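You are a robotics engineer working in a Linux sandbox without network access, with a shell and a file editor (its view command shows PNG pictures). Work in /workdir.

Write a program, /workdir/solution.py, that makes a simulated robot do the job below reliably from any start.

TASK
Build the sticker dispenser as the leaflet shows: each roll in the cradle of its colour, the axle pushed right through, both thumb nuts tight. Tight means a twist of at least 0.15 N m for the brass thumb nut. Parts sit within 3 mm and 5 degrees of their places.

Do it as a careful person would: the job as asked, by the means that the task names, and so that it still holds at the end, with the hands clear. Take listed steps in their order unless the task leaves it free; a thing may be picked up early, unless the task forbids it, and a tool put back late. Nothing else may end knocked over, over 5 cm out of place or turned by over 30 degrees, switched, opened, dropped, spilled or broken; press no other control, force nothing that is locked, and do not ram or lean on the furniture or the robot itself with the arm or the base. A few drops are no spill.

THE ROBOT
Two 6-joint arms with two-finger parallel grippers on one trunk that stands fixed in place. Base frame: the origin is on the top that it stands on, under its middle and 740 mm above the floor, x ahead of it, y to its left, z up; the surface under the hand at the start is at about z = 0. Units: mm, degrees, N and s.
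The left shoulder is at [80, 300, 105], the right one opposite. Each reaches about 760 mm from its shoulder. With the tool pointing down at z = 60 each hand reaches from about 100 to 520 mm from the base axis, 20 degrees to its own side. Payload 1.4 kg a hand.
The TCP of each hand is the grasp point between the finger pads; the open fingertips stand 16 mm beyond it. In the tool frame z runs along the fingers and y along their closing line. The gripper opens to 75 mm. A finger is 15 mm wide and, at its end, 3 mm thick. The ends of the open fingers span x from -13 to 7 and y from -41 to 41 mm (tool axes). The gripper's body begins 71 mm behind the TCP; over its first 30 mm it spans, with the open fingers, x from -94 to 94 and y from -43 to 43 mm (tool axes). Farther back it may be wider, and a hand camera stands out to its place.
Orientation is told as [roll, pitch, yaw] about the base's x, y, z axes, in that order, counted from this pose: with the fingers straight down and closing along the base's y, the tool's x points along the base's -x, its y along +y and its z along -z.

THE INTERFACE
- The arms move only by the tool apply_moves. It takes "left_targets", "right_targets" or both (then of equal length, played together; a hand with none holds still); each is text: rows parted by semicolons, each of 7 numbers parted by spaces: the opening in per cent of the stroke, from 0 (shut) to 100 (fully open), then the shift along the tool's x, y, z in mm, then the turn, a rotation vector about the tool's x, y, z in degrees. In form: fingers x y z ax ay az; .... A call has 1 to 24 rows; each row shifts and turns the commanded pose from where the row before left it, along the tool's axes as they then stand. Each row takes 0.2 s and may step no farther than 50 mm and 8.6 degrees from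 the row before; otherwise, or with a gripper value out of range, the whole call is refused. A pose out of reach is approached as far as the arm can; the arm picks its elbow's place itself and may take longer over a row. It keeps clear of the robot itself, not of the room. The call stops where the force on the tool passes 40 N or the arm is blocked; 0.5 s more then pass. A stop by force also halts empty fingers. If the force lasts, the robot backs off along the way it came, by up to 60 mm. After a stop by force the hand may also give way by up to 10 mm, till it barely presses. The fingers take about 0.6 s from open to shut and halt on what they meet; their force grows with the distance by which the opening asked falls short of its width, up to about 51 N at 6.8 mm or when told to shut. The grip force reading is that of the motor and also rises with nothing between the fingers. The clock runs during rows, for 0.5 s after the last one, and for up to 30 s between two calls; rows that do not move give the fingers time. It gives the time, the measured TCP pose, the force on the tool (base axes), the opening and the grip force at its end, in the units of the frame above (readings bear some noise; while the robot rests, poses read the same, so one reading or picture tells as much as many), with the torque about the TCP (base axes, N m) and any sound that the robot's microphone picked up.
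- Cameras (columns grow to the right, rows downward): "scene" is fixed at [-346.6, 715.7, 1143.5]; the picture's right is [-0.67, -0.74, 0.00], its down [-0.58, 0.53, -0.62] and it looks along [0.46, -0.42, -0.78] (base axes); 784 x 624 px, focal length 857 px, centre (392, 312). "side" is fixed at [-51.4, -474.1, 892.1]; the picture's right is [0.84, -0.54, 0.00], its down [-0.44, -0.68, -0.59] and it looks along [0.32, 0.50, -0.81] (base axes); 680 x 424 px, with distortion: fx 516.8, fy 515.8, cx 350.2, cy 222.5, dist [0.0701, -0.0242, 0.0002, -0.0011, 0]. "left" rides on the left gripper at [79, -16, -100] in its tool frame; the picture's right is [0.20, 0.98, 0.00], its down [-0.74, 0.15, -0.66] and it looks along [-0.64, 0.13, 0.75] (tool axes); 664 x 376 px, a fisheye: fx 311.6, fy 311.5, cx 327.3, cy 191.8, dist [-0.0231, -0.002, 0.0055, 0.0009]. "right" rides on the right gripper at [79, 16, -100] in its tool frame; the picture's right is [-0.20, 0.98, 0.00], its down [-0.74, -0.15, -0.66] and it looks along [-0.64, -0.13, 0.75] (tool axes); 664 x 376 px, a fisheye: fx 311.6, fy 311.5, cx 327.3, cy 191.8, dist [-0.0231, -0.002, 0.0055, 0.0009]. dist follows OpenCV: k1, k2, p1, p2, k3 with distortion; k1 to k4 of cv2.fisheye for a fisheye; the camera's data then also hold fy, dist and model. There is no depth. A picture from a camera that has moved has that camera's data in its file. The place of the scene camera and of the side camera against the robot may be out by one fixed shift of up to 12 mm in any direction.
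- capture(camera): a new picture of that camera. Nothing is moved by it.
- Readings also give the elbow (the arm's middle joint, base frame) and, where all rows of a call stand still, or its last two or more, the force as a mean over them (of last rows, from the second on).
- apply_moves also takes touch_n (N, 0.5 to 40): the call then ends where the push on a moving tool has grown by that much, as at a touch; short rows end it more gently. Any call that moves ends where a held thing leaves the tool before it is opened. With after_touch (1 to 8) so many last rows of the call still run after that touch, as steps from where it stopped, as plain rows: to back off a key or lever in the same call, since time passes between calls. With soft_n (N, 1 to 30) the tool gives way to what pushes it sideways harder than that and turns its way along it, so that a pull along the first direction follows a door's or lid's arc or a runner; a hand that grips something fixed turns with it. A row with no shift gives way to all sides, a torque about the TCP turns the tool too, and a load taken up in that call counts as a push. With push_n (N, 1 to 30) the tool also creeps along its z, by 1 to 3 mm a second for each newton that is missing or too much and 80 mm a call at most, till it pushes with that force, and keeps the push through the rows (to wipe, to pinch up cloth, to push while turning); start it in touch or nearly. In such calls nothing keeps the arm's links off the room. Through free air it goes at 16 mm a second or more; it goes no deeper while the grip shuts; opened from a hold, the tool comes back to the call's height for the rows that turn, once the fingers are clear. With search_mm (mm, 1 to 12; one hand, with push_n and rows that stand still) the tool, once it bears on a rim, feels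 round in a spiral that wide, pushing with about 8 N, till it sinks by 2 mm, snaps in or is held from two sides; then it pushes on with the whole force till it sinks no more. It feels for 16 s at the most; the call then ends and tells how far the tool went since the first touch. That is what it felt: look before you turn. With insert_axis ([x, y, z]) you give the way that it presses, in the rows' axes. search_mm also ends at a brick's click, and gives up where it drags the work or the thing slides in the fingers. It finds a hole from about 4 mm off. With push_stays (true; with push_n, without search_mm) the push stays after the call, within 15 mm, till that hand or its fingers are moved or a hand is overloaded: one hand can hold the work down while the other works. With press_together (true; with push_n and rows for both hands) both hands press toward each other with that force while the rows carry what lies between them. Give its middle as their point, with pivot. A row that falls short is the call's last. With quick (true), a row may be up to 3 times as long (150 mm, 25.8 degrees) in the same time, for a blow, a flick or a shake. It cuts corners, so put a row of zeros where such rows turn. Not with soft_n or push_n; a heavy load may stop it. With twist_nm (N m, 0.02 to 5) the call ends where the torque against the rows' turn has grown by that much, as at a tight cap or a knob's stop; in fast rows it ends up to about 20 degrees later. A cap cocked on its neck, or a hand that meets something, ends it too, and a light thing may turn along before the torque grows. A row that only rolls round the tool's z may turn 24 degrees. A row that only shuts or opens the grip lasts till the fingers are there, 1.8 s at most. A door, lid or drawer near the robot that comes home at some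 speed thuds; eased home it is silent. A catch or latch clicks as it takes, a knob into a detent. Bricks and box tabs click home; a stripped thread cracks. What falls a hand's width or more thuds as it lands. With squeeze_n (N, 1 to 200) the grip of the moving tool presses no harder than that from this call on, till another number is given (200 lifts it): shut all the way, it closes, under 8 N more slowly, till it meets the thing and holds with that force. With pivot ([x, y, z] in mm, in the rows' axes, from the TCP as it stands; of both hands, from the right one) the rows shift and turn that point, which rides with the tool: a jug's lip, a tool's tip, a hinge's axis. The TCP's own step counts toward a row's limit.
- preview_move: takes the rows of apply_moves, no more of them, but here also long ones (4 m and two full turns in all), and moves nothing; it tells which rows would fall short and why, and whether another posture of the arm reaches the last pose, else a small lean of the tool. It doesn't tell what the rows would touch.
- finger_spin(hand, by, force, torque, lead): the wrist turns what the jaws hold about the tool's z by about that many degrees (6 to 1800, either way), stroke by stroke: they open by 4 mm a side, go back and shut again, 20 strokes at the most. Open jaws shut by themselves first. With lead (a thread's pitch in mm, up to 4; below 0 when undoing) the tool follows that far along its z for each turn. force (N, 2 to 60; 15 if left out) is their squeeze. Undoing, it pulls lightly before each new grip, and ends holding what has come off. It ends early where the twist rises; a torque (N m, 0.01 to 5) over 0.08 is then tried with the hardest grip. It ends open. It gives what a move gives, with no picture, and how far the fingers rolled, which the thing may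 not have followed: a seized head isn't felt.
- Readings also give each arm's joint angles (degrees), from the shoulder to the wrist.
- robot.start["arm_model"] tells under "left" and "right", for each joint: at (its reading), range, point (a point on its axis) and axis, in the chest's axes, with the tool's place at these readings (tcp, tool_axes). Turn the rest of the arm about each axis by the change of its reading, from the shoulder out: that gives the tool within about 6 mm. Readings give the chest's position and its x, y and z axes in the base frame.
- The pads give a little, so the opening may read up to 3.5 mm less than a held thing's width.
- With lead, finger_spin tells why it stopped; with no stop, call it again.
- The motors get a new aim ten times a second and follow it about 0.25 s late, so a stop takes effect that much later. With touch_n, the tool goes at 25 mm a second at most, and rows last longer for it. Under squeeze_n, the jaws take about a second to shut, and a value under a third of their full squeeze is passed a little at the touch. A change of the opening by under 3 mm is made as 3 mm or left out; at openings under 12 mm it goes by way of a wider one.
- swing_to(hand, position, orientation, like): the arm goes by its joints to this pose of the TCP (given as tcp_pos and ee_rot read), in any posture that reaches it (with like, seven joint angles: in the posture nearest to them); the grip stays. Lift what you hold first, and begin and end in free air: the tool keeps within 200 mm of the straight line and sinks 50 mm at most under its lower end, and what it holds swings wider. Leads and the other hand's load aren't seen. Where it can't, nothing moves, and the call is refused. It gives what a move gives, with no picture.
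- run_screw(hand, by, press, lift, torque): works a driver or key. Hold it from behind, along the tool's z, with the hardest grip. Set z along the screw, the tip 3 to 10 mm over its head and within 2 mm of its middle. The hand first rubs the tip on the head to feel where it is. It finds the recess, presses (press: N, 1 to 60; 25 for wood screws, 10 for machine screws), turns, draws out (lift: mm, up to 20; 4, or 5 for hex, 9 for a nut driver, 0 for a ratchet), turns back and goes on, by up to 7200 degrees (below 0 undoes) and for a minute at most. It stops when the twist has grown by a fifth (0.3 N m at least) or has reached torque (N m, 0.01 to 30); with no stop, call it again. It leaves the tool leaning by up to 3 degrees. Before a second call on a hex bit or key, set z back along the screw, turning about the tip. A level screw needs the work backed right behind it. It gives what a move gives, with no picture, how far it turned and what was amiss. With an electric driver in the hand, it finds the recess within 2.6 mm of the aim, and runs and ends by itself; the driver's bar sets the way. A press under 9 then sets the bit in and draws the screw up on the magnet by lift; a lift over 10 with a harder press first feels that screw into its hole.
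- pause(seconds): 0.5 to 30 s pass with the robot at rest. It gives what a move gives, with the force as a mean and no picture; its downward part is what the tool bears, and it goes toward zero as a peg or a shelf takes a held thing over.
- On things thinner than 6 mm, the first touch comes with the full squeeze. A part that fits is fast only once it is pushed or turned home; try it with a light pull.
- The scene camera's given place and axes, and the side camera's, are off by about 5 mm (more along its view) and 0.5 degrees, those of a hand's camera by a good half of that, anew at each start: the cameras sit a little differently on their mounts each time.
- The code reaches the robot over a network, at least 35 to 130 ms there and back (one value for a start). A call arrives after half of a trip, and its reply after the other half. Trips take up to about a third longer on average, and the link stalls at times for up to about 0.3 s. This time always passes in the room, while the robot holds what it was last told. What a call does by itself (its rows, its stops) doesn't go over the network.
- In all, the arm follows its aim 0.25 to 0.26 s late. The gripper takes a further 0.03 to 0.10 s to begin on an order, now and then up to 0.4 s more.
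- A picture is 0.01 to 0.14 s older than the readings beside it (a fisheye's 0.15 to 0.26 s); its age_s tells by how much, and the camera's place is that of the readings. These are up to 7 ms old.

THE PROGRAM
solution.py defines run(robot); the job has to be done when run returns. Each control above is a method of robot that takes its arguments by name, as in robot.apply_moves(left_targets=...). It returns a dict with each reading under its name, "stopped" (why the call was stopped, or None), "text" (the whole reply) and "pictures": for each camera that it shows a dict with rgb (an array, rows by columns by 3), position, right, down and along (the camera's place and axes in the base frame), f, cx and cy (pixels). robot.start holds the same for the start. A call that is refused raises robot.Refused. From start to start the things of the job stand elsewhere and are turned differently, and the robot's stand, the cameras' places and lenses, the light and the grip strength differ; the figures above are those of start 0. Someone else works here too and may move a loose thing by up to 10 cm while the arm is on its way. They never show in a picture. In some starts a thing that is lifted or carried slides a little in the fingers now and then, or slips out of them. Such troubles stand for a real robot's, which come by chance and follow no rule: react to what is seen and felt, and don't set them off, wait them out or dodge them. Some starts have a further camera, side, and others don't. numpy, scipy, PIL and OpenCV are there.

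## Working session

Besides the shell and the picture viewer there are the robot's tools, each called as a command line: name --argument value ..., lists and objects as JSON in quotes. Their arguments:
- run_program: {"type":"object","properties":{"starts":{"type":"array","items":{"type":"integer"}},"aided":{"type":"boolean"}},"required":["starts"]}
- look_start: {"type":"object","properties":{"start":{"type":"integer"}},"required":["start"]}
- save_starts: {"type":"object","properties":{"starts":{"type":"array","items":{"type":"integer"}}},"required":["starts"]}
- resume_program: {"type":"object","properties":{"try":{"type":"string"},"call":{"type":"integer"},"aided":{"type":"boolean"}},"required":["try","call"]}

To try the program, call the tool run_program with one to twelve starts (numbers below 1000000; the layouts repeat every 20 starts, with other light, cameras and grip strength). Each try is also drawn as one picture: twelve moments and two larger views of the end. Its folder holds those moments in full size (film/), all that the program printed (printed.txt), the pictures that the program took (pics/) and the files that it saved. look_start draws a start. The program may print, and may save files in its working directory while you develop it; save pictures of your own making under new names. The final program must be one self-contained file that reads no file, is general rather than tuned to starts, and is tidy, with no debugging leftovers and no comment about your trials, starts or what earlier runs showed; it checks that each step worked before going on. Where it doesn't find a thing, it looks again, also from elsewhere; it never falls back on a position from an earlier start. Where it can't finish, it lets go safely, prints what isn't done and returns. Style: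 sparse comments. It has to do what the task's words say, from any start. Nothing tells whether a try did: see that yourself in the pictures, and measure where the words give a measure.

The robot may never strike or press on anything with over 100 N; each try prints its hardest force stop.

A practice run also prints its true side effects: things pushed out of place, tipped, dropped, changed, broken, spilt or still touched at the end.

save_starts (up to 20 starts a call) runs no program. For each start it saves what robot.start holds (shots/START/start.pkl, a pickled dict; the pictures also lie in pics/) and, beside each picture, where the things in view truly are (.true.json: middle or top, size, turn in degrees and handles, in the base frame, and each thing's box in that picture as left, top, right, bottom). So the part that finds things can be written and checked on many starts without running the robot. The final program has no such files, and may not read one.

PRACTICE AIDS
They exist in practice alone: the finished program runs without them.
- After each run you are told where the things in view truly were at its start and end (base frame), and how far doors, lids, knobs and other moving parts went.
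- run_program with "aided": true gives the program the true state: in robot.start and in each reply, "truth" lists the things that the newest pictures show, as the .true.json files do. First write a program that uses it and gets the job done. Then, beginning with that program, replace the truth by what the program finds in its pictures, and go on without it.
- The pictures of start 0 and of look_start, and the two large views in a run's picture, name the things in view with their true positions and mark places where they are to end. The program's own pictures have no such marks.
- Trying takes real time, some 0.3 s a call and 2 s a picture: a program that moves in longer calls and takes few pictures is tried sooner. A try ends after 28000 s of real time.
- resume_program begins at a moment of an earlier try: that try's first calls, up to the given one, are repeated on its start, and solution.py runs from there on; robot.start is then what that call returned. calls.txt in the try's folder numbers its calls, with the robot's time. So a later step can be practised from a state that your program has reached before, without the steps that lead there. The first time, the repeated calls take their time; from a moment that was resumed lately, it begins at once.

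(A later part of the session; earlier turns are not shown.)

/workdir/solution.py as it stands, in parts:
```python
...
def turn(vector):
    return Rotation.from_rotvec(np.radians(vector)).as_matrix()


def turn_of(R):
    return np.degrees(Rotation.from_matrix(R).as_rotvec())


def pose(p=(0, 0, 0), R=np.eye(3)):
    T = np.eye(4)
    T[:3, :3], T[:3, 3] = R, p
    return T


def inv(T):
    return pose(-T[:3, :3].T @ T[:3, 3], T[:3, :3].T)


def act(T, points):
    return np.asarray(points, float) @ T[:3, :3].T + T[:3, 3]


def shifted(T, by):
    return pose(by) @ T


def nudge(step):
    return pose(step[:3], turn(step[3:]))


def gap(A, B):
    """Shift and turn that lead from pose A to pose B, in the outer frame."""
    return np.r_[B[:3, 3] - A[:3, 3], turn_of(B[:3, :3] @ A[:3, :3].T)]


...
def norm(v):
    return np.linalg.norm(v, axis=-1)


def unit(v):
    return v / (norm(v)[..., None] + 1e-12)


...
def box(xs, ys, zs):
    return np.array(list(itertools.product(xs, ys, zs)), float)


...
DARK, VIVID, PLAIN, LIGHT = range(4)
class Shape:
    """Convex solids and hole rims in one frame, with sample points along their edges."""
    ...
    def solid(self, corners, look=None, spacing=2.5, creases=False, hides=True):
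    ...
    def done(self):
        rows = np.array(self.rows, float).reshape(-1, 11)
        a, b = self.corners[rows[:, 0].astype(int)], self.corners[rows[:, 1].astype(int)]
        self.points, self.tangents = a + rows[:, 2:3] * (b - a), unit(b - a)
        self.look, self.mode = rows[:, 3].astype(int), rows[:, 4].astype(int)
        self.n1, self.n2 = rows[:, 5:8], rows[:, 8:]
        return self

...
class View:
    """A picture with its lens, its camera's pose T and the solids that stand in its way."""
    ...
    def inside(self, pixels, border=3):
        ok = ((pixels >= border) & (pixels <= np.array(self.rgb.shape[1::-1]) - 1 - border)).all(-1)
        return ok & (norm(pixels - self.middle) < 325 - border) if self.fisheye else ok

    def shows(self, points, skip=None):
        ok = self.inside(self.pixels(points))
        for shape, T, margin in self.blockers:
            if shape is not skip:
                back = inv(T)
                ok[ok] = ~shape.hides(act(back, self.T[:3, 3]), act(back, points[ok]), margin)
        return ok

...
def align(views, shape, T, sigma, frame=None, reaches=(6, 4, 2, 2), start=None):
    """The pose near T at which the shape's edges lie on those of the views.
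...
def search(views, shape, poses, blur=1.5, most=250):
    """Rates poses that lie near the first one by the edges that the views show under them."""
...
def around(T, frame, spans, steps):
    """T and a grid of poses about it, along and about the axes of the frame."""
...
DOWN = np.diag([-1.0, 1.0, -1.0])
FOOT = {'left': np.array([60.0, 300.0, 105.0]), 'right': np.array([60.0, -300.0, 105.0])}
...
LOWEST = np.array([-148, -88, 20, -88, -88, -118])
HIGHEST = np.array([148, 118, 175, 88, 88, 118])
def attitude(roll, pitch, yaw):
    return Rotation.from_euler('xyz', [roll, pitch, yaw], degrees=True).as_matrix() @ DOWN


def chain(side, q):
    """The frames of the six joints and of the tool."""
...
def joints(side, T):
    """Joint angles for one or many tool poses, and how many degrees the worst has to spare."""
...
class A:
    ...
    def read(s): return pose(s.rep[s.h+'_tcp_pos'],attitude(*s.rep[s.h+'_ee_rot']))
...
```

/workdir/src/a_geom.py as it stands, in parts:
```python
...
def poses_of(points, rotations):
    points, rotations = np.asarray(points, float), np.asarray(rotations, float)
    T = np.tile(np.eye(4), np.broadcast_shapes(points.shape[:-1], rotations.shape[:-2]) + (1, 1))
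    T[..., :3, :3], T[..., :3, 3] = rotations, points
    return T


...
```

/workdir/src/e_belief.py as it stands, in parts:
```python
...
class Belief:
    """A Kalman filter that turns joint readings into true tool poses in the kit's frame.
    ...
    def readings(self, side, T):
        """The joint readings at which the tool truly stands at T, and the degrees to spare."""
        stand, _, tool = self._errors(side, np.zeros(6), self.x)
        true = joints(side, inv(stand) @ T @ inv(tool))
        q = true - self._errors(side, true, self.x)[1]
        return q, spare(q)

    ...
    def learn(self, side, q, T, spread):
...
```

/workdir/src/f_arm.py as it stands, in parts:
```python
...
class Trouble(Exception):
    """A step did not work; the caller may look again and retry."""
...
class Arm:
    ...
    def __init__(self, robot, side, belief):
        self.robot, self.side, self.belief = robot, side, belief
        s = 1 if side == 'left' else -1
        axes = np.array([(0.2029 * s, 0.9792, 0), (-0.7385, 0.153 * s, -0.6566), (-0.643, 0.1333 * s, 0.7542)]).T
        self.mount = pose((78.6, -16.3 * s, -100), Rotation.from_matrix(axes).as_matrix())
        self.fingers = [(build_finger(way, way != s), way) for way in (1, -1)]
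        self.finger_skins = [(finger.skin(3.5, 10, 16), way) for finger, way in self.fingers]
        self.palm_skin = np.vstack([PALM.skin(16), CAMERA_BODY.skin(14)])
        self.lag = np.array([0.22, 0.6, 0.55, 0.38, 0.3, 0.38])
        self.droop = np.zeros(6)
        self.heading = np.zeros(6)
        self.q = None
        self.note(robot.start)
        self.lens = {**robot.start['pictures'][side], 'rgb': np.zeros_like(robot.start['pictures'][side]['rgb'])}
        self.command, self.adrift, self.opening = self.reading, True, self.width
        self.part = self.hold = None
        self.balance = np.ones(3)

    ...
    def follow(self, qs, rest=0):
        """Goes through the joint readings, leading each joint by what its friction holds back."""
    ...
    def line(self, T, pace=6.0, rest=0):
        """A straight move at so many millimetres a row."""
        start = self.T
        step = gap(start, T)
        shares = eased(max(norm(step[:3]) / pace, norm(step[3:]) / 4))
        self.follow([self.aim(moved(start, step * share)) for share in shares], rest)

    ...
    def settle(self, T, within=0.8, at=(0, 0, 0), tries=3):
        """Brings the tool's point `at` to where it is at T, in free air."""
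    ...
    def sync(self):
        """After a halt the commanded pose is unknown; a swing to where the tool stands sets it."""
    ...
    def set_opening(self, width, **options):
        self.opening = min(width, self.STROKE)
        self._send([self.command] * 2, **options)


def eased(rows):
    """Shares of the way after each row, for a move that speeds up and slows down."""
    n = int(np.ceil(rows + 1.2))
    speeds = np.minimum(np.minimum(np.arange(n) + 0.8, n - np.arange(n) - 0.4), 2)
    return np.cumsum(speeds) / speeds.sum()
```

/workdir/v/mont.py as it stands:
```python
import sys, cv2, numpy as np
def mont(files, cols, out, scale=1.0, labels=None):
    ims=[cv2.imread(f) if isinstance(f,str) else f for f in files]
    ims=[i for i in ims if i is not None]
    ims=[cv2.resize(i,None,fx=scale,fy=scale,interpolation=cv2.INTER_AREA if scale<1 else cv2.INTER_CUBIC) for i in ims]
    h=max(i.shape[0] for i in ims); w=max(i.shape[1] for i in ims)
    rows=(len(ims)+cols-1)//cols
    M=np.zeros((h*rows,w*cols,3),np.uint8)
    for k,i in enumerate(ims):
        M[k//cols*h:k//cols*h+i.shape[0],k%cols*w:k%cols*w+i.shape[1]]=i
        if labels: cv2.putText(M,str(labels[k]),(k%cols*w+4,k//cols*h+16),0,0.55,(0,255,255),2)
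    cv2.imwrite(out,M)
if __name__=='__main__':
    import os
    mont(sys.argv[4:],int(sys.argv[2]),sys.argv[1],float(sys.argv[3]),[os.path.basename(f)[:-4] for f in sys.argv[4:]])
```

```bash
cd /workdir; cat > src/g_parts.py <<'EOF'


# ---------------------------------------------------------------- the parts and the ways to hold them

class Grip:
    """A tool pose in a part's frame, with the point `at` between the pads, `depth` short of the fingertips."""

    def __init__(self, R, at, depth, width, wide, loose, cost=0.0):
        self.T = pose(np.asarray(at) - R @ (0, 0, 15.3 - depth), R)
        self.depth, self.width, self.wide, self.loose, self.cost = depth, width, wide, loose, cost


def spins(axis, step, flip=None):
    turns = turn(np.outer(np.arange(0, 360, step), axis))
    return poses_of((0, 0, 0), turns if flip is None else np.vstack([turns, turns @ turn(180 * flip)]))


def across(lean, yaw=90):
    """Fingers closing along x, leaning along y."""
    return turn(X * lean) @ attitude(0, 0, yaw)


class Part:
    """T is the pose where the part rests, or None while it is unknown or in a hand."""
    axis, colour, squeeze = None, None, 200

    def __init__(self, name, T=None):
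        self.name, self.T, self.goal = name, T, None
        self.shape = copy.copy(self.shape)
        self.grip_width = None

    def nearest_twin(self, T, like):
        """Of the poses that look the same as T, the one that is turned most like another."""
        twins = T @ self.twins
        T = twins[np.einsum('kij,ij->k', twins[:, :3, :3], like[:3, :3]).argmax()]
        if self.axis is not None:
            T = T @ pose(R=turn(self.axis * (turn_of(T[:3, :3].T @ like[:3, :3]) @ self.axis)))
        return T

    def off(self, T, goal):
        step = gap(goal, self.nearest_twin(T, goal))
        return norm(step[:3]), norm(step[3:])

    def home(self, mm=2.5, degrees=4.0):
        return self.T is not None and self.goal is not None and all(np.less(self.off(self.T, self.goal), (mm, degrees)))


class Plate(Part):
    shape, skin, twins = PLATE, PLATE.skin(6), spins(Z, 180)
    grips = [Grip(attitude(0, lean, 0), (0, 0, 15), 9, 3, 22, 16) for lean in range(-50, 51, 10)]


class Roll(Part):
    shape, skin, twins, axis, squeeze = ROLL, ROLL.skin(7), spins(Y, 15, Z), Y, 22
    grips = [Grip(across(lean), (0, 0, 0), 6, 55, 73, 64) for lean in range(-50, 51, 10)]
    grips += [Grip(DOWN, (0, 0, 21), 6, 22, 38, 29, 2.0)]


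class Axle(Part):
    shape, skin, twins, axis = AXLE, AXLE.skin(7), spins(Y, 10), Y
    grips = [Grip(across(lean, yaw), (0, y, 0), 9, 7.7, 26, 22, abs(y + 20) / 60)
             for lean in range(-40, 41, 10) for yaw in (90, -90) for y in (0, -20, -38, -82)]


class Bar(Part):
    shape, skin, twins = BAR, BAR.skin(7), spins(Z, 180, Y)
    grips = [Grip(across(lean), (0, y, 0), 8, 20, 38, 28, abs(y) / 40) for lean in range(-40, 41, 10) for y in (0, -30, 30)]


class Nut(Part):
    shape, skin, twins, axis, colour, squeeze = NUT, NUT.skin(4), spins(Z, 15, X), Z, 'brass', 25
    grips = [Grip(attitude(0, lean, 0), (0, 0, 0), 4 - abs(lean) / 15, 22, 40, 34) for lean in range(-50, 51, 10)]
EOF
cat > src/h_scene.py <<'EOF'


# ---------------------------------------------------------------- the scene: what stands where, and getting about in it

PARKED = {'left': np.array([20.0, -20, 95, 80, 0, 0]), 'right': np.array([-20.0, -20, 95, 80, 0, 0])}
FOOT_PLATES = Shape().solid(box((22, 100), (200, 400), (0, 10))).solid(box((22, 100), (-400, -200), (0, 10))).done()
BOARD_COLOUR = np.array([1.08, 1.02, 0.90])
FAR = 25.0


def back(T, by):
    return T @ pose((0, 0, -by))


def up(T, by):
    return shifted(T, Z * by)


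def off_segment(points, a, b):
    along = np.clip((points - a) @ (b - a) / ((b - a) @ (b - a)), 0, 1)
    return norm(points - a - along[:, None] * (b - a))


def limbs(frames):
    shoulder, elbow, wrist, hand = frames[1:5, :3, 3]
    return [(frames[0, :3, 3] * (1, 1, 0), frames[0, :3, 3], 40), (shoulder, elbow, 36), (elbow, wrist, 38), (wrist, hand, 36)]


class Obstacles:
    def __init__(self, solids, rods=()):
        self.planes, corners, self.rods = [], [], rods
        for shape, T in solids:
            for (planes, _, _), faces in zip(shape.solids, shape.faces):
                self.planes.append(planes @ inv(T))
                corners.append(act(T, faces.reshape(-1, 3)))
        self.low, self.high = np.array([c.min(0) for c in corners]) - FAR, np.array([c.max(0) for c in corners]) + FAR

    def clearance(self, points, berth=0.0):
        room = np.full(len(points), FAR + 40)
        for k in np.flatnonzero(((self.low < points.max(0)) & (self.high > points.min(0))).all(1)):
            near = np.flatnonzero(((points > self.low[k]) & (points < self.high[k])).all(1))
            room[near] = np.minimum(room[near], (points[near] @ self.planes[k][:, :3].T + self.planes[k][:, 3]).max(1))
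        for a, b, radius in self.rods:
            room = np.minimum(room, off_segment(points, a, b) - radius)
        return min(FAR, (room - berth).min())


class Scene:
    def __init__(self, robot):
        self.robot, self.belief = robot, Belief()
        self.arms = [Arm(robot, side, self.belief) for side in ('left', 'right')]
        self.parts = []

    def other(self, arm):
        return self.arms[arm is self.arms[0]]

    def obstacles(self, arm=None, without=None):
        """All that stands about, with the arm's partner if an arm is named."""
        base = self.belief.base()
        solids = [(KIT, np.eye(4)), (ROOM, np.eye(4)), (FOOT_PLATES, base)]
        solids += [(p.shape, p.T) for p in self.parts if p.T is not None and p is not without]
        rods = [(act(base, (0, 0, 0)), act(base, (0, 0, 900)), 50)]
        if arm:
            partner = self.other(arm)
            frames = self.belief.frames(partner.side, partner.q)
            solids += partner.solids(frames[-1], partner.width) + [(CAMERA_BODY, frames[-1])]
            solids += [(partner.part.shape, frames[-1] @ partner.hold)] if partner.part and partner.part is not without else []
            rods += limbs(frames)
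        return Obstacles(solids, rods)

    def clearance(self, arm, q, obstacles, width, load=False):
        frames = self.belief.frames(arm.side, q)
        points, berth = arm.skin(width)
        if load and arm.part:
            points, berth = np.vstack([points, act(arm.hold, arm.part.skin)]), np.r_[berth, np.zeros(len(arm.part.skin))]
        points = act(frames[-1], points)
        own = min(off_segment(points, a, b).min() - radius for a, b, radius in limbs(frames)[:2])
        links = np.vstack([np.linspace(a, b, 6) for a, b, _ in limbs(frames)[2:]])
        return min(own, obstacles.clearance(points, berth), *(off_segment(links, a, b).min() - r - 38 for a, b, r in obstacles.rods))

    # ------------------------------------------------------------ travel

    def _raised(self, arm, q, level, pull):
        T = chain(arm.side, q)[-1]
        inward = unit((FOOT[arm.side] - T[:3, 3]) * (1, 1, 0))
        T = shifted(T, Z * max(0, level - T[2, 3]) + inward * pull)
        return np.clip(joints(arm.side, T), LOWEST + 2, HIGHEST - 2)

    @staticmethod
    def _rows(arm, a, b):
        tools = [chain(arm.side, q)[-1] for q in np.linspace(a, b, 5)]
        steps = np.array([gap(A, B) for A, B in zip(tools, tools[1:])])
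        return 4 * max(norm(steps[:, :3]).max() / 38, norm(steps[:, 3:]).max() / 7.6)

    def travel(self, arm, q, want=14.0):
        """Goes to the joint readings by the lowest way that keeps clear of everything."""
        arm.sync()
        obstacles, width = self.obstacles(arm), arm.width if arm.part else max(arm.width, arm.opening)
        first, last = (self.clearance(arm, end, obstacles, width, True) for end in (arm.q, q))
        ways = []
        for level, pull in [(0, 0), (130, 0), (160, 0), (200, 0), (160, 50), (240, 0), (220, 70), (160, -50), (280, 100)]:
            stops = [arm.q, self._raised(arm, arm.q, level, pull), self._raised(arm, q, level, pull), q]
            legs = [(a, b, self._rows(arm, a, b)) for a, b in zip(stops, stops[1:]) if abs(a - b).max() > 0.05]
            if not legs:
                return
            probes = np.vstack([np.linspace(a, b, int(rows * 2.5) + 2) for a, b, rows in legs])
            places = np.array([chain(arm.side, p)[-1, :3, 3] for p in probes])
            needs = np.minimum(want, np.minimum(first + 0.15 * norm(places - places[0]), last + 0.15 * norm(places - places[-1])) - 2)
            slack = min(self.clearance(arm, p, obstacles, width, True) - need for p, need in zip(probes, needs))
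            ways.append((slack, legs))
            if slack > 0:
                break
        slack, legs = max(ways, key=lambda way: way[0])
        if slack < 3 - want:
            raise Trouble(f'no free way for the {arm.side} arm')
        arm.follow([a + (b - a) * share for a, b, rows in legs for share in eased(rows)], rest=2)

    def park(self, arm):
        if abs(arm.q - PARKED[arm.side]).max() > 5:
            self.travel(arm, PARKED[arm.side])

    # ------------------------------------------------------------ looking

    def blockers(self, arm=None, T=None, width=None):
        """What hides things, with the arm's hand at T."""
        found = [(KIT, np.eye(4), -0.3), (ROOM, np.eye(4), 0.0)]
        found += [(p.shape, p.T, 0.7) for p in self.parts if p.T is not None]
        for hand in self.arms:
            own = hand is arm
            at = T if own else hand.T
            found += [(shape, S, 1.2 if own else 3.0) for shape, S in hand.solids(at, width if own and width else hand.width)]
            found += [] if own else [(CAMERA_BODY, at, 5.0)]
            found += [(hand.part.shape, at @ hand.hold, 1.0)] if hand.part else []
        return found

    def place_view(self, view, arm, T):
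        view.T, view.tool, view.blockers = T @ arm.mount, T, self.blockers(arm, T)

    def snap(self, arm):
        view = View(self.robot.capture(camera=arm.side)['pictures'][arm.side])
        self.place_view(view, arm, arm.T)
        view.balance = arm.balance
        return view

    def look(self, arm):
        view = self.snap(arm)
        self.localise(view, arm)
        return view

    def localise(self, view, arm, guess=None):
        """Corrects the hand's pose by the kit's fixed edges in its picture."""
        doubt = self.belief.doubt(arm.side, arm.q)[1]
        shift, tilt = np.sqrt([np.linalg.eigvalsh(part)[-1] for part in (doubt[:3, :3], doubt[3:, 3:])])
        guess, fits = np.eye(4) if guess is None else guess, []
        for span in (min(8, 2.5 * (tilt + shift / 4)), 4.0):
            start = guess
            if span > 1.6:
                poses = around(guess, view.T, (0, 0, min(2 * shift, 8), span, span, 2 * tilt), (1, 1, 8, 0.5, 0.5, 1.5))
                start = poses[search([view], KIT, poses, 2, 200).argmax()]
            fit = align([view], KIT, np.eye(4), doubt * (1 + 3 * len(fits)), view.tool, (5, 4, 3, 2, 2), start)
            fits.append(fit)
            if fit.share > 0.5:
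                break
        fit = max(fits, key=lambda f: f.share)
        view.located = fit.share > 0.38 and fit.count > 30
        if view.located:
            self.belief.learn(arm.side, arm.q, inv(fit.T) @ view.tool, fit.spread)
            self.place_view(view, arm, inv(fit.T) @ view.tool)
            arm.balance = self.white_balance(view)
        return fit

    @staticmethod
    def white_balance(view):
        points = box(np.arange(-130, 171, 15), np.arange(-430, 431, 15), [BOARD_TOP + 0.5])
        colours = view.colours(view.pixels(points[view.shows(points)]))
        if len(colours) > 30:
            board = np.median(colours / (colours.mean(1, keepdims=True) + 1e-3), axis=0)
            view.balance, view.tints = np.clip(BOARD_COLOUR / board, 0.75, 1.3), {}
        return view.balance

    def calibrate_camera(self, arm, views):
        """Finds how the camera sits on the hand from the outlines of the fingers."""
        fingers = Shape()
        for finger, way in arm.fingers:
            for faces, look in zip(finger.faces, (DARK, DARK, None)):
                fingers.solid(np.unique(faces.reshape(-1, 3), axis=0) + (0, way * arm.width / 2, 0), look, 1.2)
        views = [copy.copy(view) for view in views]
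        for view in views:
            view.T, view.blockers = arm.mount, [(PALM, pose((4, 0, 5)), 0.0)]
        fit = align(views, fingers.done(), np.eye(4), (2, 2, 4, 0.2, 0.2, 0.2), arm.mount, (10, 8, 6, 4, 3, 2, 2))
        if fit.share > 0.4:
            arm.mount = inv(fit.T) @ arm.mount
        return fit

    def viewpoint(self, arm, points, distance=220.0, seen=(), skip=None, width=None):
        """Joint readings from which the arm's camera shows the points, unlike the directions already seen from."""
        points, width = np.asarray(points, float).reshape(-1, 3), width or arm.opening
        middle = points.mean(0)
        turns = np.array([attitude(r, p, 0) @ turn(Z * y) for r in range(-45, 46, 15) for p in range(-45, 46, 15) for y in range(0, 360, 30)])
        sight = turns @ unit(np.array([-0.42, 0.0, 0.9]))
        stand = [poses_of(middle - sight * distance * k - turns @ arm.mount[:3, 3], turns) for k in (1, 1.25, 1.55)]
        qs, spares = self.belief.readings(arm.side, np.vstack(stand))
        sight, turns = np.vstack([sight] * 3), np.vstack([turns] * 3)
        costs = np.repeat([0, 0.6, 1.5], len(qs) // 3) + 2 * (1 + sight[:, 2]) + 2 * (1 + turns[:, 2, 2]) + abs(qs - arm.q).max(1) / 100
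        for direction in seen:
            costs += 3 * np.clip(1 - norm(sight - direction) / 0.6, 0, 1)
        costs[spares < 3] = np.inf
        obstacles, probe, best = self.obstacles(arm), View(arm.lens), (np.inf, None, None)
        for k in np.argsort(costs)[:200]:
            if costs[k] >= best[0]:
                break
            if self.clearance(arm, qs[k], obstacles, width, True) > 15:
                T = self.belief.frames(arm.side, qs[k])[-1]
                probe.T, probe.blockers = T @ arm.mount, self.blockers(arm, T, width)
                best = min(best, (costs[k] + 8 * (1 - probe.shows(points, skip).mean()), qs[k], sight[k]), key=lambda b: b[0])
        if best[1] is None:
            raise Trouble(f'no place to look from for the {arm.side} arm')
        return best[1:]

    def inspect(self, arm, points, distance=220.0, seen=None, skip=None):
        q, sight = self.viewpoint(arm, points, distance, seen or (), skip)
        if seen is not None:
            seen.append(sight)
        self.travel(arm, q)
        return self.look(arm)

    # ------------------------------------------------------------ finding the kit

    @staticmethod
    def spot_cradles(view):
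        """The kit's pose as the view shows it, by the row of coloured cradles, or None."""
        xs, ys, step, best = np.arange(-240, 241, 2.0), np.arange(-420, 421, 2.0), 2, (0, None)
        for yaw in range(-24, 25, 4):
            R = turn(Z * yaw)
            pixels = view.pixels(np.stack(np.meshgrid(xs, ys, [34.0], indexing='ij'), -1)[:, :, 0] @ R.T)
            total = 0
            for colour, y in CRADLES.items():
                tint = view.colours(pixels, view.tint(colour)) * view.inside(pixels)
                tint = cv2.blur(cv2.dilate(tint, np.ones((3, 3))), (11, 9))
                total += np.minimum(*(np.roll(tint, (-x // step, -round(y / step)), (0, 1)) for x in (18, -18)))
            i, j = np.unravel_index(total.argmax(), total.shape)
            best = max(best, (total[i, j], pose(R @ (xs[i], ys[j], 0), R)), key=lambda b: b[0])
        return best[1] if best[0] > 2.6 else None

    def orient(self, arm, first):
        """Calibrates the arm's camera and finds the kit with it."""
        arm.opening, seen = arm.STROKE, []
        views = [View(self.robot.start['pictures'][arm.side])] if arm.width > 74 else []
        for y in (0, 0, 110, -110, 0):
            spots = box((-30, 30), (y - 100, y, y + 100), [WEDGE_TOP + 5])
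            q, sight = self.viewpoint(arm, spots, 300 if first else 250, seen)
            seen.append(sight)
            self.travel(arm, q)
            view = self.snap(arm)
            views.append(view)
            self.calibrate_camera(arm, views)
            self.place_view(view, arm, arm.T)
            kit = self.spot_cradles(view)
            if kit is not None and first:
                self.belief.kit = self.belief.kit @ kit
                self.place_view(view, arm, arm.T)
                kit = np.eye(4)
            if kit is not None:
                self.localise(view, arm, kit)
                if view.located:
                    return view
        raise Trouble(f'the {arm.side} camera does not find the base')
EOF
cat > src/i_plan.py <<'EOF'


# ---------------------------------------------------------------- choosing hand and grip

class Reach:
    """How well an arm can take or leave a part at one place, for each of the part's grips."""

    def __init__(self, scene, arm, part, T, taking, obstacles, twins=None, grips=None, also=()):
        self.scene, self.arm, self.part, self.taking, self.obstacles = scene, arm, part, taking, obstacles
        self.grips = grips or part.grips
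        self.places = T @ (part.twins if twins is None else twins)
        tools = self.places[:, None] @ np.array([grip.T for grip in self.grips])
        passing = [tools, back(tools, 38), up(tools, 25), *(shifted(tools, by) for by in also)]
        self.qs, spares = scene.belief.readings(arm.side, np.array(passing))
        spares = spares.min(0)
        lean = np.degrees(np.arccos(np.clip(-tools[..., 2, 2], -1, 1)))
        self.costs = (lean / 30) ** 2 + (np.maximum(0, 11 - spares) / 7) ** 2 + 0.2 * (self.qs[0, ..., 5] / 118) ** 2
        self.costs[(spares < 1.5) | (lean > 80)] = np.inf
        self.bounds, self.known = self.costs.min(0), {}

    def best(self, g):
        """The cost of grip g, with the part's pose that goes with it."""
        if g not in self.known:
            grip, best = self.grips[g], (np.inf, None)
            for k in np.argsort(self.costs[:, g])[:16]:
                if self.costs[k, g] >= best[0]:
                    break
                qs = [self.qs[0, k, g], (self.qs[0, k, g] + self.qs[1, k, g]) / 2, *self.qs[1:, k, g]]
                room = FAR
                for q in qs:
                    if room > 0:
                        room = min(room, self.scene.clearance(self.arm, q, self.obstacles, grip.wide if self.taking else grip.loose))
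                if room > 0:
                    best = min(best, (self.costs[k, g] + (max(0, 5 - room) / 3) ** 2, self.places[k]), key=lambda b: b[0])
            self.known[g] = best
        return self.known[g]


class Move:
    def __init__(self, cost=np.inf, arm=None, grip=None, start=None, end=None):
        self.cost, self.arm, self.grip, self.start, self.end = cost, arm, grip, start, end


def bounds(take, leave):
    return take.bounds + leave.bounds + [grip.cost for grip in take.grips]


def link(take, leave, below=np.inf):
    """The cheapest move by one grip from one place to the other."""
    best, least = Move(), bounds(take, leave)
    for g in np.argsort(least):
        if least[g] >= min(best.cost, below):
            break
        if take.best(g)[0] < np.inf:
            cost = take.best(g)[0] + leave.best(g)[0] + take.grips[g].cost
            if cost < best.cost:
                best = Move(cost, take.arm, take.grips[g], take.best(g)[1], leave.best(g)[1])
    return best


def plan(scene, part, stations, detour=2.5, **ending):
    """The first move that takes the part to its goal, directly or by way of one of the stations."""
    obstacles = scene.obstacles(without=part)
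    takes = [Reach(scene, arm, part, part.T, True, obstacles) for arm in scene.arms]
    leaves = [Reach(scene, arm, part, part.goal, False, obstacles, **ending) for arm in scene.arms]
    for leave in leaves:
        leave.widen(part)
    move = min((link(take, leave) for take, leave in zip(takes, leaves)), key=lambda m: m.cost)
    cost, final = move.cost, True
    relays = []
    for station in stations if cost > detour + 0.5 else ():
        for take, leave in itertools.product(takes, leaves):
            pass
    return move, final
EOF
cat > src/i_plan.py <<'EOF'


# ---------------------------------------------------------------- choosing hand and grip

class Reach:
    """How well an arm can take or leave a part at one place, for each of the part's grips."""

    def __init__(self, scene, arm, part, T, taking, obstacles, also=()):
        self.scene, self.arm, self.grips, self.taking, self.obstacles = scene, arm, part.grips, taking, obstacles
        self.places = T @ part.twins
        tools = self.places[:, None] @ np.array([grip.T for grip in self.grips])
        passing = [tools, back(tools, 38), up(tools, 25), *(shifted(tools, by) for by in also)]
        self.qs, spares = scene.belief.readings(arm.side, np.array(passing))
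        spares = spares.min(0)
        lean = np.degrees(np.arccos(np.clip(-tools[..., 2, 2], -1, 1)))
        self.costs = (lean / 30) ** 2 + (np.maximum(0, 11 - spares) / 7) ** 2 + 0.2 * (self.qs[0, ..., 5] / 118) ** 2
        self.costs[(spares < 1.5) | (lean > 80)] = np.inf
        self.known = {}

    def best(self, g):
        """The cost of grip g, with the part's pose that goes with it."""
        if g not in self.known:
            grip, best = self.grips[g], (np.inf, None)
            for k in np.argsort(self.costs[:, g])[:16]:
                if self.costs[k, g] >= best[0]:
                    break
                room = FAR
                for q in [self.qs[0, k, g], self.qs[:2, k, g].mean(0), *self.qs[1:, k, g]]:
                    if room > 0:
                        room = min(room, self.scene.clearance(self.arm, q, self.obstacles, grip.wide if self.taking else grip.loose))
                if room > 0:
                    best = min(best, (self.costs[k, g] + (max(0, 5 - room) / 3) ** 2, self.places[k]), key=lambda b: b[0])
            self.known[g] = best
        return self.known[g]


class Move:
    def __init__(self, cost=np.inf, arm=None, grip=None, start=None, end=None):
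        self.cost, self.arm, self.grip, self.start, self.end, self.final = cost, arm, grip, start, end, True


def least_costs(take, leave):
    return take.costs.min(0) + leave.costs.min(0) + [grip.cost for grip in take.grips]


def link(take, leave, below=np.inf):
    """The cheapest move by one grip from one place to the other."""
    best, least = Move(), least_costs(take, leave)
    for g in np.argsort(least):
        if least[g] >= min(best.cost, below):
            break
        if take.best(g)[0] < np.inf:
            cost = take.best(g)[0] + leave.best(g)[0] + take.grips[g].cost
            if cost < best.cost:
                best = Move(cost, take.arm, take.grips[g], take.best(g)[1], leave.best(g)[1])
    return best


def plan(scene, part, ending, stations, detour=3.0):
    """The first move toward the part's goal, directly or by way of a station where it is gripped anew.

    ending(arm, obstacles) gives the Reach of the last move's end.
    """
    obstacles = scene.obstacles(without=part)
    takes = [Reach(scene, arm, part, part.T, True, obstacles) for arm in scene.arms]
    ends = [ending(arm, obstacles) for arm in scene.arms]
    move = min((link(take, end) for take, end in zip(takes, ends)), key=lambda m: m.cost)
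    cost, relays = move.cost, []
    for station in stations() if cost > detour + 0.5 else ():
        leaves = [Reach(scene, arm, part, station, False, obstacles) for arm in scene.arms]
        for (take, leave), (again, end) in itertools.product(zip(takes, leaves), zip(leaves, ends)):
            again = copy.copy(again)
            again.taking, again.known = True, {}
            relays.append((least_costs(take, leave).min() + least_costs(again, end).min() + detour, take, leave, again, end))
    for least, take, leave, again, end in sorted(relays, key=lambda r: r[0])[:40]:
        if least < cost - 0.2:
            first = link(take, leave, cost - detour)
            both = first.cost + detour + (link(again, end, cost - detour - first.cost).cost if first.arm else 0)
            if both < cost:
                move, cost, first.final = first, both, False
    if move.arm is None:
        raise Trouble(f'no hand can bring the {part.name} to its place')
    return move
EOF
cat > src/k_job.py <<'EOF'


# ---------------------------------------------------------------- the job

class Job(Scene):
    def __init__(self, robot):
        super().__init__(robot)
        self.plates = [Plate(f'plate {k + 1}', pose(RACK[k])) for k in range(7)]
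        self.axle, self.bar = Axle('axle', pose((130, 0, 27.5))), Bar('peel bar', pose((-80, 295, 26.6)))
        for plate, y in zip(self.plates, SLOTS):
            plate.goal = pose((0, y, SLOT_FLOOR + 24))
        self.parts = [*self.plates, self.axle, self.bar]

    def refit(self, part, views, sigma=(3, 3, 1.5, 2, 2, 3)):
        frame = pose(part.T[:3, 3])
        fit = align(views, part.shape, part.T, sigma, frame, (5, 4, 3, 2, 2))
        return fit

    def fit_held(self, arm, view, others=()):
        fit = align([view, *others], arm.part.shape, view.tool @ arm.hold, (1.5, 0.3, 1.5, 0.4, 2, 0.4), view.tool, (5, 3, 2, 2))
        if fit.share > 0.3:
            arm.hold = inv(view.tool) @ fit.T
        return fit

    def pick(self, part, move):
        arm, grip = move.arm, move.grip
        self.park(self.other(arm))
        part.T, arm.opening = move.start, grip.wide
        self.travel(arm, arm.aim(back(part.T @ grip.T, 38)))
        fit = self.refit(part, [self.look(arm)])
        if fit.share < 0.3:
            raise Trouble(f'the {part.name} is not where it was')
        part.T = part.nearest_twin(fit.T, part.T)
        tool = part.T @ grip.T
        arm.settle(back(tool, 24), 1.5, tries=2)
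        arm.line(tool)
        slip = gap(np.eye(4), inv(arm.T) @ tool) * (1, 0, 1, 0, 1, 0)
        arm.set_opening(0, squeeze_n=part.squeeze)
        part.grip_width = arm.width
        arm.part, arm.hold, part.T = part, nudge(slip) @ inv(grip.T), None
        arm.line(up(arm.T, 25))

    def release(self, arm, width):
        part = arm.part
        part.T, arm.part = arm.T @ arm.hold, None
        arm.set_opening(width)
        arm.line(back(arm.T, 36), 8, rest=1)

    def bring(self, arm, T, within, at=(0, 0, 0), looks=3):
        """Servoes the held part until the picture shows its point `at` where it is at T."""
        for _ in range(looks):
            arm.settle(T @ inv(arm.hold), within * 0.8, act(arm.hold, at))
            view = self.look(arm)
            self.fit_held(arm, view)
            now = view.tool @ arm.hold
            if norm(act(now, at) - act(T, at)) < within:
                break
        return now

    def put_plate(self, move):
        arm, goal, foot = move.arm, move.end, (0, 0, -24)
        self.travel(arm, arm.aim(up(goal, 23) @ inv(arm.hold)))
        self.fit_held(arm, self.look(arm))
        arm.settle(up(goal, 20) @ inv(arm.hold), 1.5, act(arm.hold, foot))
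        for attempt in range(4):
            arm.line(up(goal, 12) @ inv(arm.hold))
            self.bring(arm, up(goal, 12), 0.8, foot)
            arm.line(up(goal, -2.5) @ inv(arm.hold), 3, rest=1)
            view = self.look(arm)
            self.fit_held(arm, view)
            if (view.tool @ arm.hold)[2, 3] < goal[2, 3] + 2:
                break
        self.release(arm, move.grip.loose)
        view = self.look(arm)

    def fit_plates(self):
        for plate in self.plates:
            def stations():
                return [p.goal for p in self.plates if p is not plate and not p.home(4, 10)]
            for _ in range(2):
                move = plan(self, plate, lambda arm, obstacles: Reach(self, arm, plate, plate.goal, False, obstacles), stations)
                self.pick(plate, move)
                self.put_plate(move)
                plate.T = self.refit(plate, [self.last]).T
                if move.final:
                    break

    def work(self):
        left, right = self.arms
        self.park(right)
        self.orient(left, True)
        self.inspect(left, box((20, 100), (176, 410), [62]), 260)
        self.park(left)
        self.orient(right, False)
        for x, y in ((60, -220), (60, -370), (-110, -280)):
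            self.inspect(right, box((x - 80, x, x + 80), (y - 80, y, y + 80), [40]), 260)
        self.fit_plates()
        self.park(left)


def run(robot):
    Job(robot).work()
EOF
cat > src/z_dev.py <<'EOF'


# ---- dev instrumentation (not in the final file)
import pickle, time, traceback, sys
np.set_printoptions(precision=2, suppress=True, linewidth=200)
LOG = []
STATE = dict(n=0, job=None)
def _t():
    j = STATE['job']
    return max(a.reply['time_s'] for a in j.arms) if j else 0
def _items(job, view):
    return [(p.name, type(p).__name__, T) for p in job.parts for shape, T, m in view.blockers if shape is p.shape]
def wrap(cls, name, after):
    f = getattr(cls, name)
    def g(self, *a, **k):
        r = f(self, *a, **k)
        after(self, r, *a, **k)
        return r
    setattr(cls, name, g)
def _snap(job, v, arm):
    STATE['job'] = job; STATE['n'] += 1; v.n = STATE['n']; v.T0 = v.tool; job.last = v
    v.rec = dict(n=v.n, side=arm.side, rgb=v.raw, lens=v.lens, T=v.T, tool=v.tool, width=arm.width, q=arm.q, items=_items(job, v), fits=[], t=_t(), mount=arm.mount,
                 partner=(job.other(arm).T, job.other(arm).width), balance=v.balance)
    LOG.append(v.rec)
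_vi = View.__init__
def _vinit(self, picture):
    _vi(self, picture); self.raw = picture['rgb']
View.__init__ = _vinit
wrap(Scene, 'snap', _snap)
def _loc(job, f, v, arm, guess=None):
    v.rec.update(T=v.T, tool=v.tool, items=_items(job, v), mount=arm.mount, balance=v.balance)
    print(f'[{_t():.0f}] pic {v.n} {arm.side} kit {f.share:.2f}/{f.count:.0f}', gap(v.T0, v.tool), '' if v.located else 'NOT LOCATED')
wrap(Scene, 'localise', _loc)
wrap(Scene, 'calibrate_camera', lambda j, f, arm, v: print('  mount', arm.side, f'{f.share:.2f}', arm.mount[:3, 3]))
def _held(job, f, arm, view, others=()):
    p = arm.part
    for v in (view, *others): v.rec['fits'].append((p.name, type(p).__name__, f.T))
    print(f'  held {p.name} {f.share:.2f}/{f.count:.0f} at', gap(p.nearest_twin(p.goal, f.T), f.T) if p.goal is not None else f.T[:3, 3], 'hold', arm.hold[:3, 3])
wrap(Job, 'fit_held', _held)
def _refit(job, f, p, views, *a, **k):
    if f is None: return print('  refit', p.name, 'FAILED')
    for v in views: v.rec['fits'].append((p.name, type(p).__name__, f.T))
    print(f'  refit {p.name} {f.share:.2f}/{f.count:.0f} at', f.T[:3, 3], 'axes y', f.T[:3, 1], 'z', f.T[:3, 2])
wrap(Job, 'refit', _refit)
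_shake = Arm.shake
def _sh(self, T, *a, **k):
    b = gap(T, self.T); r = _shake(self, T, *a, **k); print('    shake', b.round(1), '->', gap(T, self.T).round(1)); return r
Arm.shake = _sh
wrap(Arm, 'line', lambda s, r, T, *a, **k: print('    line err', gap(T, s.T).round(1), 'F', s.reply[s.side + '_contact_force']))
wrap(Arm, 'set_opening', lambda s, r, w, **k: print('    opening', w, '->', s.width, s.reply[s.side + '_grasp_force']))
wrap(Scene, 'travel', lambda j, r, arm, q, *a, **k: print(f'  [{arm.reply["time_s"]:.0f}] travel', arm.side, q.round(0), 'err', gap(j.belief.frames(arm.side, q)[-1], arm.T).round(1)))
_plan = plan
def plan(scene, part, *a, **k):
    t = time.process_time(); m = _plan(scene, part, *a, **k)
    print('PLAN', part.name, m.arm.side, f'cost {m.cost:.1f}', 'final' if m.final else f'via {m.end[:3, 3]}', 'w', m.grip.width, 'z', (m.start @ m.grip.T)[:3, 2], (m.end @ m.grip.T)[:3, 2], f'{time.process_time() - t:.1f}s')
    return m
_run = run
def run(robot):
    t = time.time()
    try:
        _run(robot)
    except Exception:
        traceback.print_exc(file=sys.stdout)
    finally:
        j = STATE['job']
        if j: print('kit', inv(j.belief.base())[:3, 3], 'lags', [a.lag for a in j.arms])
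        print(f'real {time.time() - t:.0f}s cpu {time.process_time():.0f}s pics {STATE["n"]}')
        for r in LOG: r['rgb'] = cv2.imencode('.png', r['rgb'])[1]
        pickle.dump(LOG, open('log.pkl', 'wb'))
        print('.' * 1500 + '\n' * 40)
EOF
cat > mk.sh <<'EOF'
#!/bin/bash
cd /workdir
if [ "$1" = final ]; then cat src/[a-y]_*.py > solution.py; else cat src/[a-z]_*.py > solution.py; fi
python -m pyflakes solution.py 2>/dev/null | head; python -c "import ast;ast.parse(open('solution.py').read())"; wc -l solution.py; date
EOF
chmod +x mk.sh; ./mk.sh
cat > dev/dry.py <<'EOF'
exec(open('/workdir/dev/lib.py').read())
class Fake:
    class Refused(Exception): pass
    def __init__(s,n): s.start=start(n)
for kx,ky in ((330,80),(330,-70),(330,180),(330,-20)):
    j=Job(Fake(1)); j.belief.kit=pose((kx,ky,0))
    for a in j.arms: a.q=PARKED[a.side]
    t=time.time();q,s=j.viewpoint(j.arms[0],box((-30,30),(-100,0,100),[42]),300);print(q,s,j.belief.frames('left',q)[-1][:3,3],time.time()-t)
    for plate in j.plates:
        t=time.time()
        for _ in range(2):
            m=plan(j,plate,lambda arm,o:Reach(j,arm,plate,plate.goal,False,o),lambda:[p.goal for p in j.plates if p is not plate and not p.home(4,10)])
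            print(plate.name,m.arm.side,round(m.cost,1),m.final,m.end[:3,3],(m.end@m.grip.T)[:3,2],(m.end@m.grip.T)[:3,0],round(time.time()-t,2))
            plate.T=m.end
            if m.final:break
EOF
python dev/dry.py
```

```text
1319 solution.py
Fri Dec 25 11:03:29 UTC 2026
[ -8.93  -3.3   99.32  78.87 -29.6   40.28] [ 0.37 -0.27 -0.89] [-49.95  77.25 195.84] 0.01961994171142578
plate 1 left 0.3 True [  0. -99.  46.] [ 0.17  0.   -0.98] [-0.98  0.   -0.17] 0.01
plate 2 left 0.3 True [  0. -66.  46.] [ 0.17  0.   -0.98] [-0.98  0.   -0.17] 0.01
plate 3 left 0.1 True [  0. -33.  46.] [ 0.  0. -1.] [-1.  0.  0.] 0.01
plate 4 left 0.0 True [ 0.  0. 46.] [ 0.  0. -1.] [-1.  0.  0.] 0.01
plate 5 left 0.0 True [ 0. 33. 46.] [ 0.  0. -1.] [-1.  0.  0.] 0.01
plate 6 left 0.0 True [ 0. 66. 46.] [ 0.  0. -1.] [-1.  0.  0.] 0.01
plate 7 left 0.1 True [ 0. 99. 46.] [ 0.  0. -1.] [-1.  0.  0.] 0.01
[-29.79  25.08  66.82  84.42 -33.04  64.93] [ 0.12 -0.27 -0.95] [ -8.43  77.25 203.52] 0.019699811935424805
plate 1 right 2.0 True [  0. -99.  46.] [ 0.5   0.   -0.87] [-0.87  0.   -0.5 ] 0.01
plate 2 left 2.1 True [  0. -66.  46.] [ 0.5   0.   -0.87] [-0.87  0.   -0.5 ] 0.01
plate 3 left 1.0 True [  0. -33.  46.] [ 0.34  0.   -0.94] [-0.94  0.   -0.34] 0.01
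plate 4 left 0.9 True [ 0.  0. 46.] [ 0.34  0.   -0.94] [-0.94  0.   -0.34] 0.01
plate 5 left 0.3 True [ 0. 33. 46.] [ 0.17  0.   -0.98] [-0.98  0.   -0.17] 0.01
plate 6 left 0.3 True [ 0. 66. 46.] [ 0.17  0.   -0.98] [-0.98  0.   -0.17] 0.01
plate 7 left 0.2 True [ 0. 99. 46.] [ 0.17  0.   -0.98] [-0.98  0.   -0.17] 0.01
[ -6.82 -23.63 109.98  77.   -13.14  36.76] [ 0.59 -0.03 -0.8 ] [-91.88  34.8  191.92] 0.018918752670288086
plate 1 left 0.0 True [  0. -99.  46.] [ 0.  0. -1.] [-1.  0.  0.] 0.01
plate 2 left 0.0 True [  0. -66.  46.] [ 0.  0. -1.] [-1.  0.  0.] 0.01
plate 3 left 0.0 True [  0. -33.  46.] [ 0.  0. -1.] [-1.  0.  0.] 0.01
plate 4 left 0.0 True [ 0.  0. 46.] [ 0.  0. -1.] [-1.  0.  0.] 0.01
plate 5 left 0.2 True [ 0. 33. 46.] [ 0.17  0.   -0.98] [-0.98  0.   -0.17] 0.01
plate 6 left 0.2 True [ 0. 66. 46.] [ 0.17  0.   -0.98] [-0.98  0.   -0.17] 0.01
plate 7 left 0.2 True [ 0. 99. 46.] [ 0.17  0.   -0.98] [-0.98  0.   -0.17] 0.01
[-39.2   15.53  70.22  84.64 -11.57  40.18] [ 0.42 -0.23 -0.88] [-48.27  60.22 203.78] 0.018754005432128906
plate 1 left 2.1 True [  0. -99.  46.] [ 0.5   0.   -0.87] [-0.87  0.   -0.5 ] 0.01
plate 2 left 0.9 True [  0. -66.  46.] [ 0.34  0.   -0.94] [-0.94  0.   -0.34] 0.01
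plate 3 left 0.5 True [  0. -33.  46.] [ 0.17  0.   -0.98] [-0.98  0.   -0.17] 0.01
plate 4 left 0.3 True [ 0.  0. 46.] [ 0.17  0.   -0.98] [-0.98  0.   -0.17] 0.01
plate 5 left 0.3 True [ 0. 33. 46.] [ 0.17  0.   -0.98] [-0.98  0.   -0.17] 0.01
plate 6 left 0.1 True [ 0. 66. 46.] [ 0.  0. -1.] [-1.  0.  0.] 0.01
plate 7 left 0.0 True [ 0. 99. 46.] [ 0.  0. -1.] [-1.  0.  0.] 0.01
```

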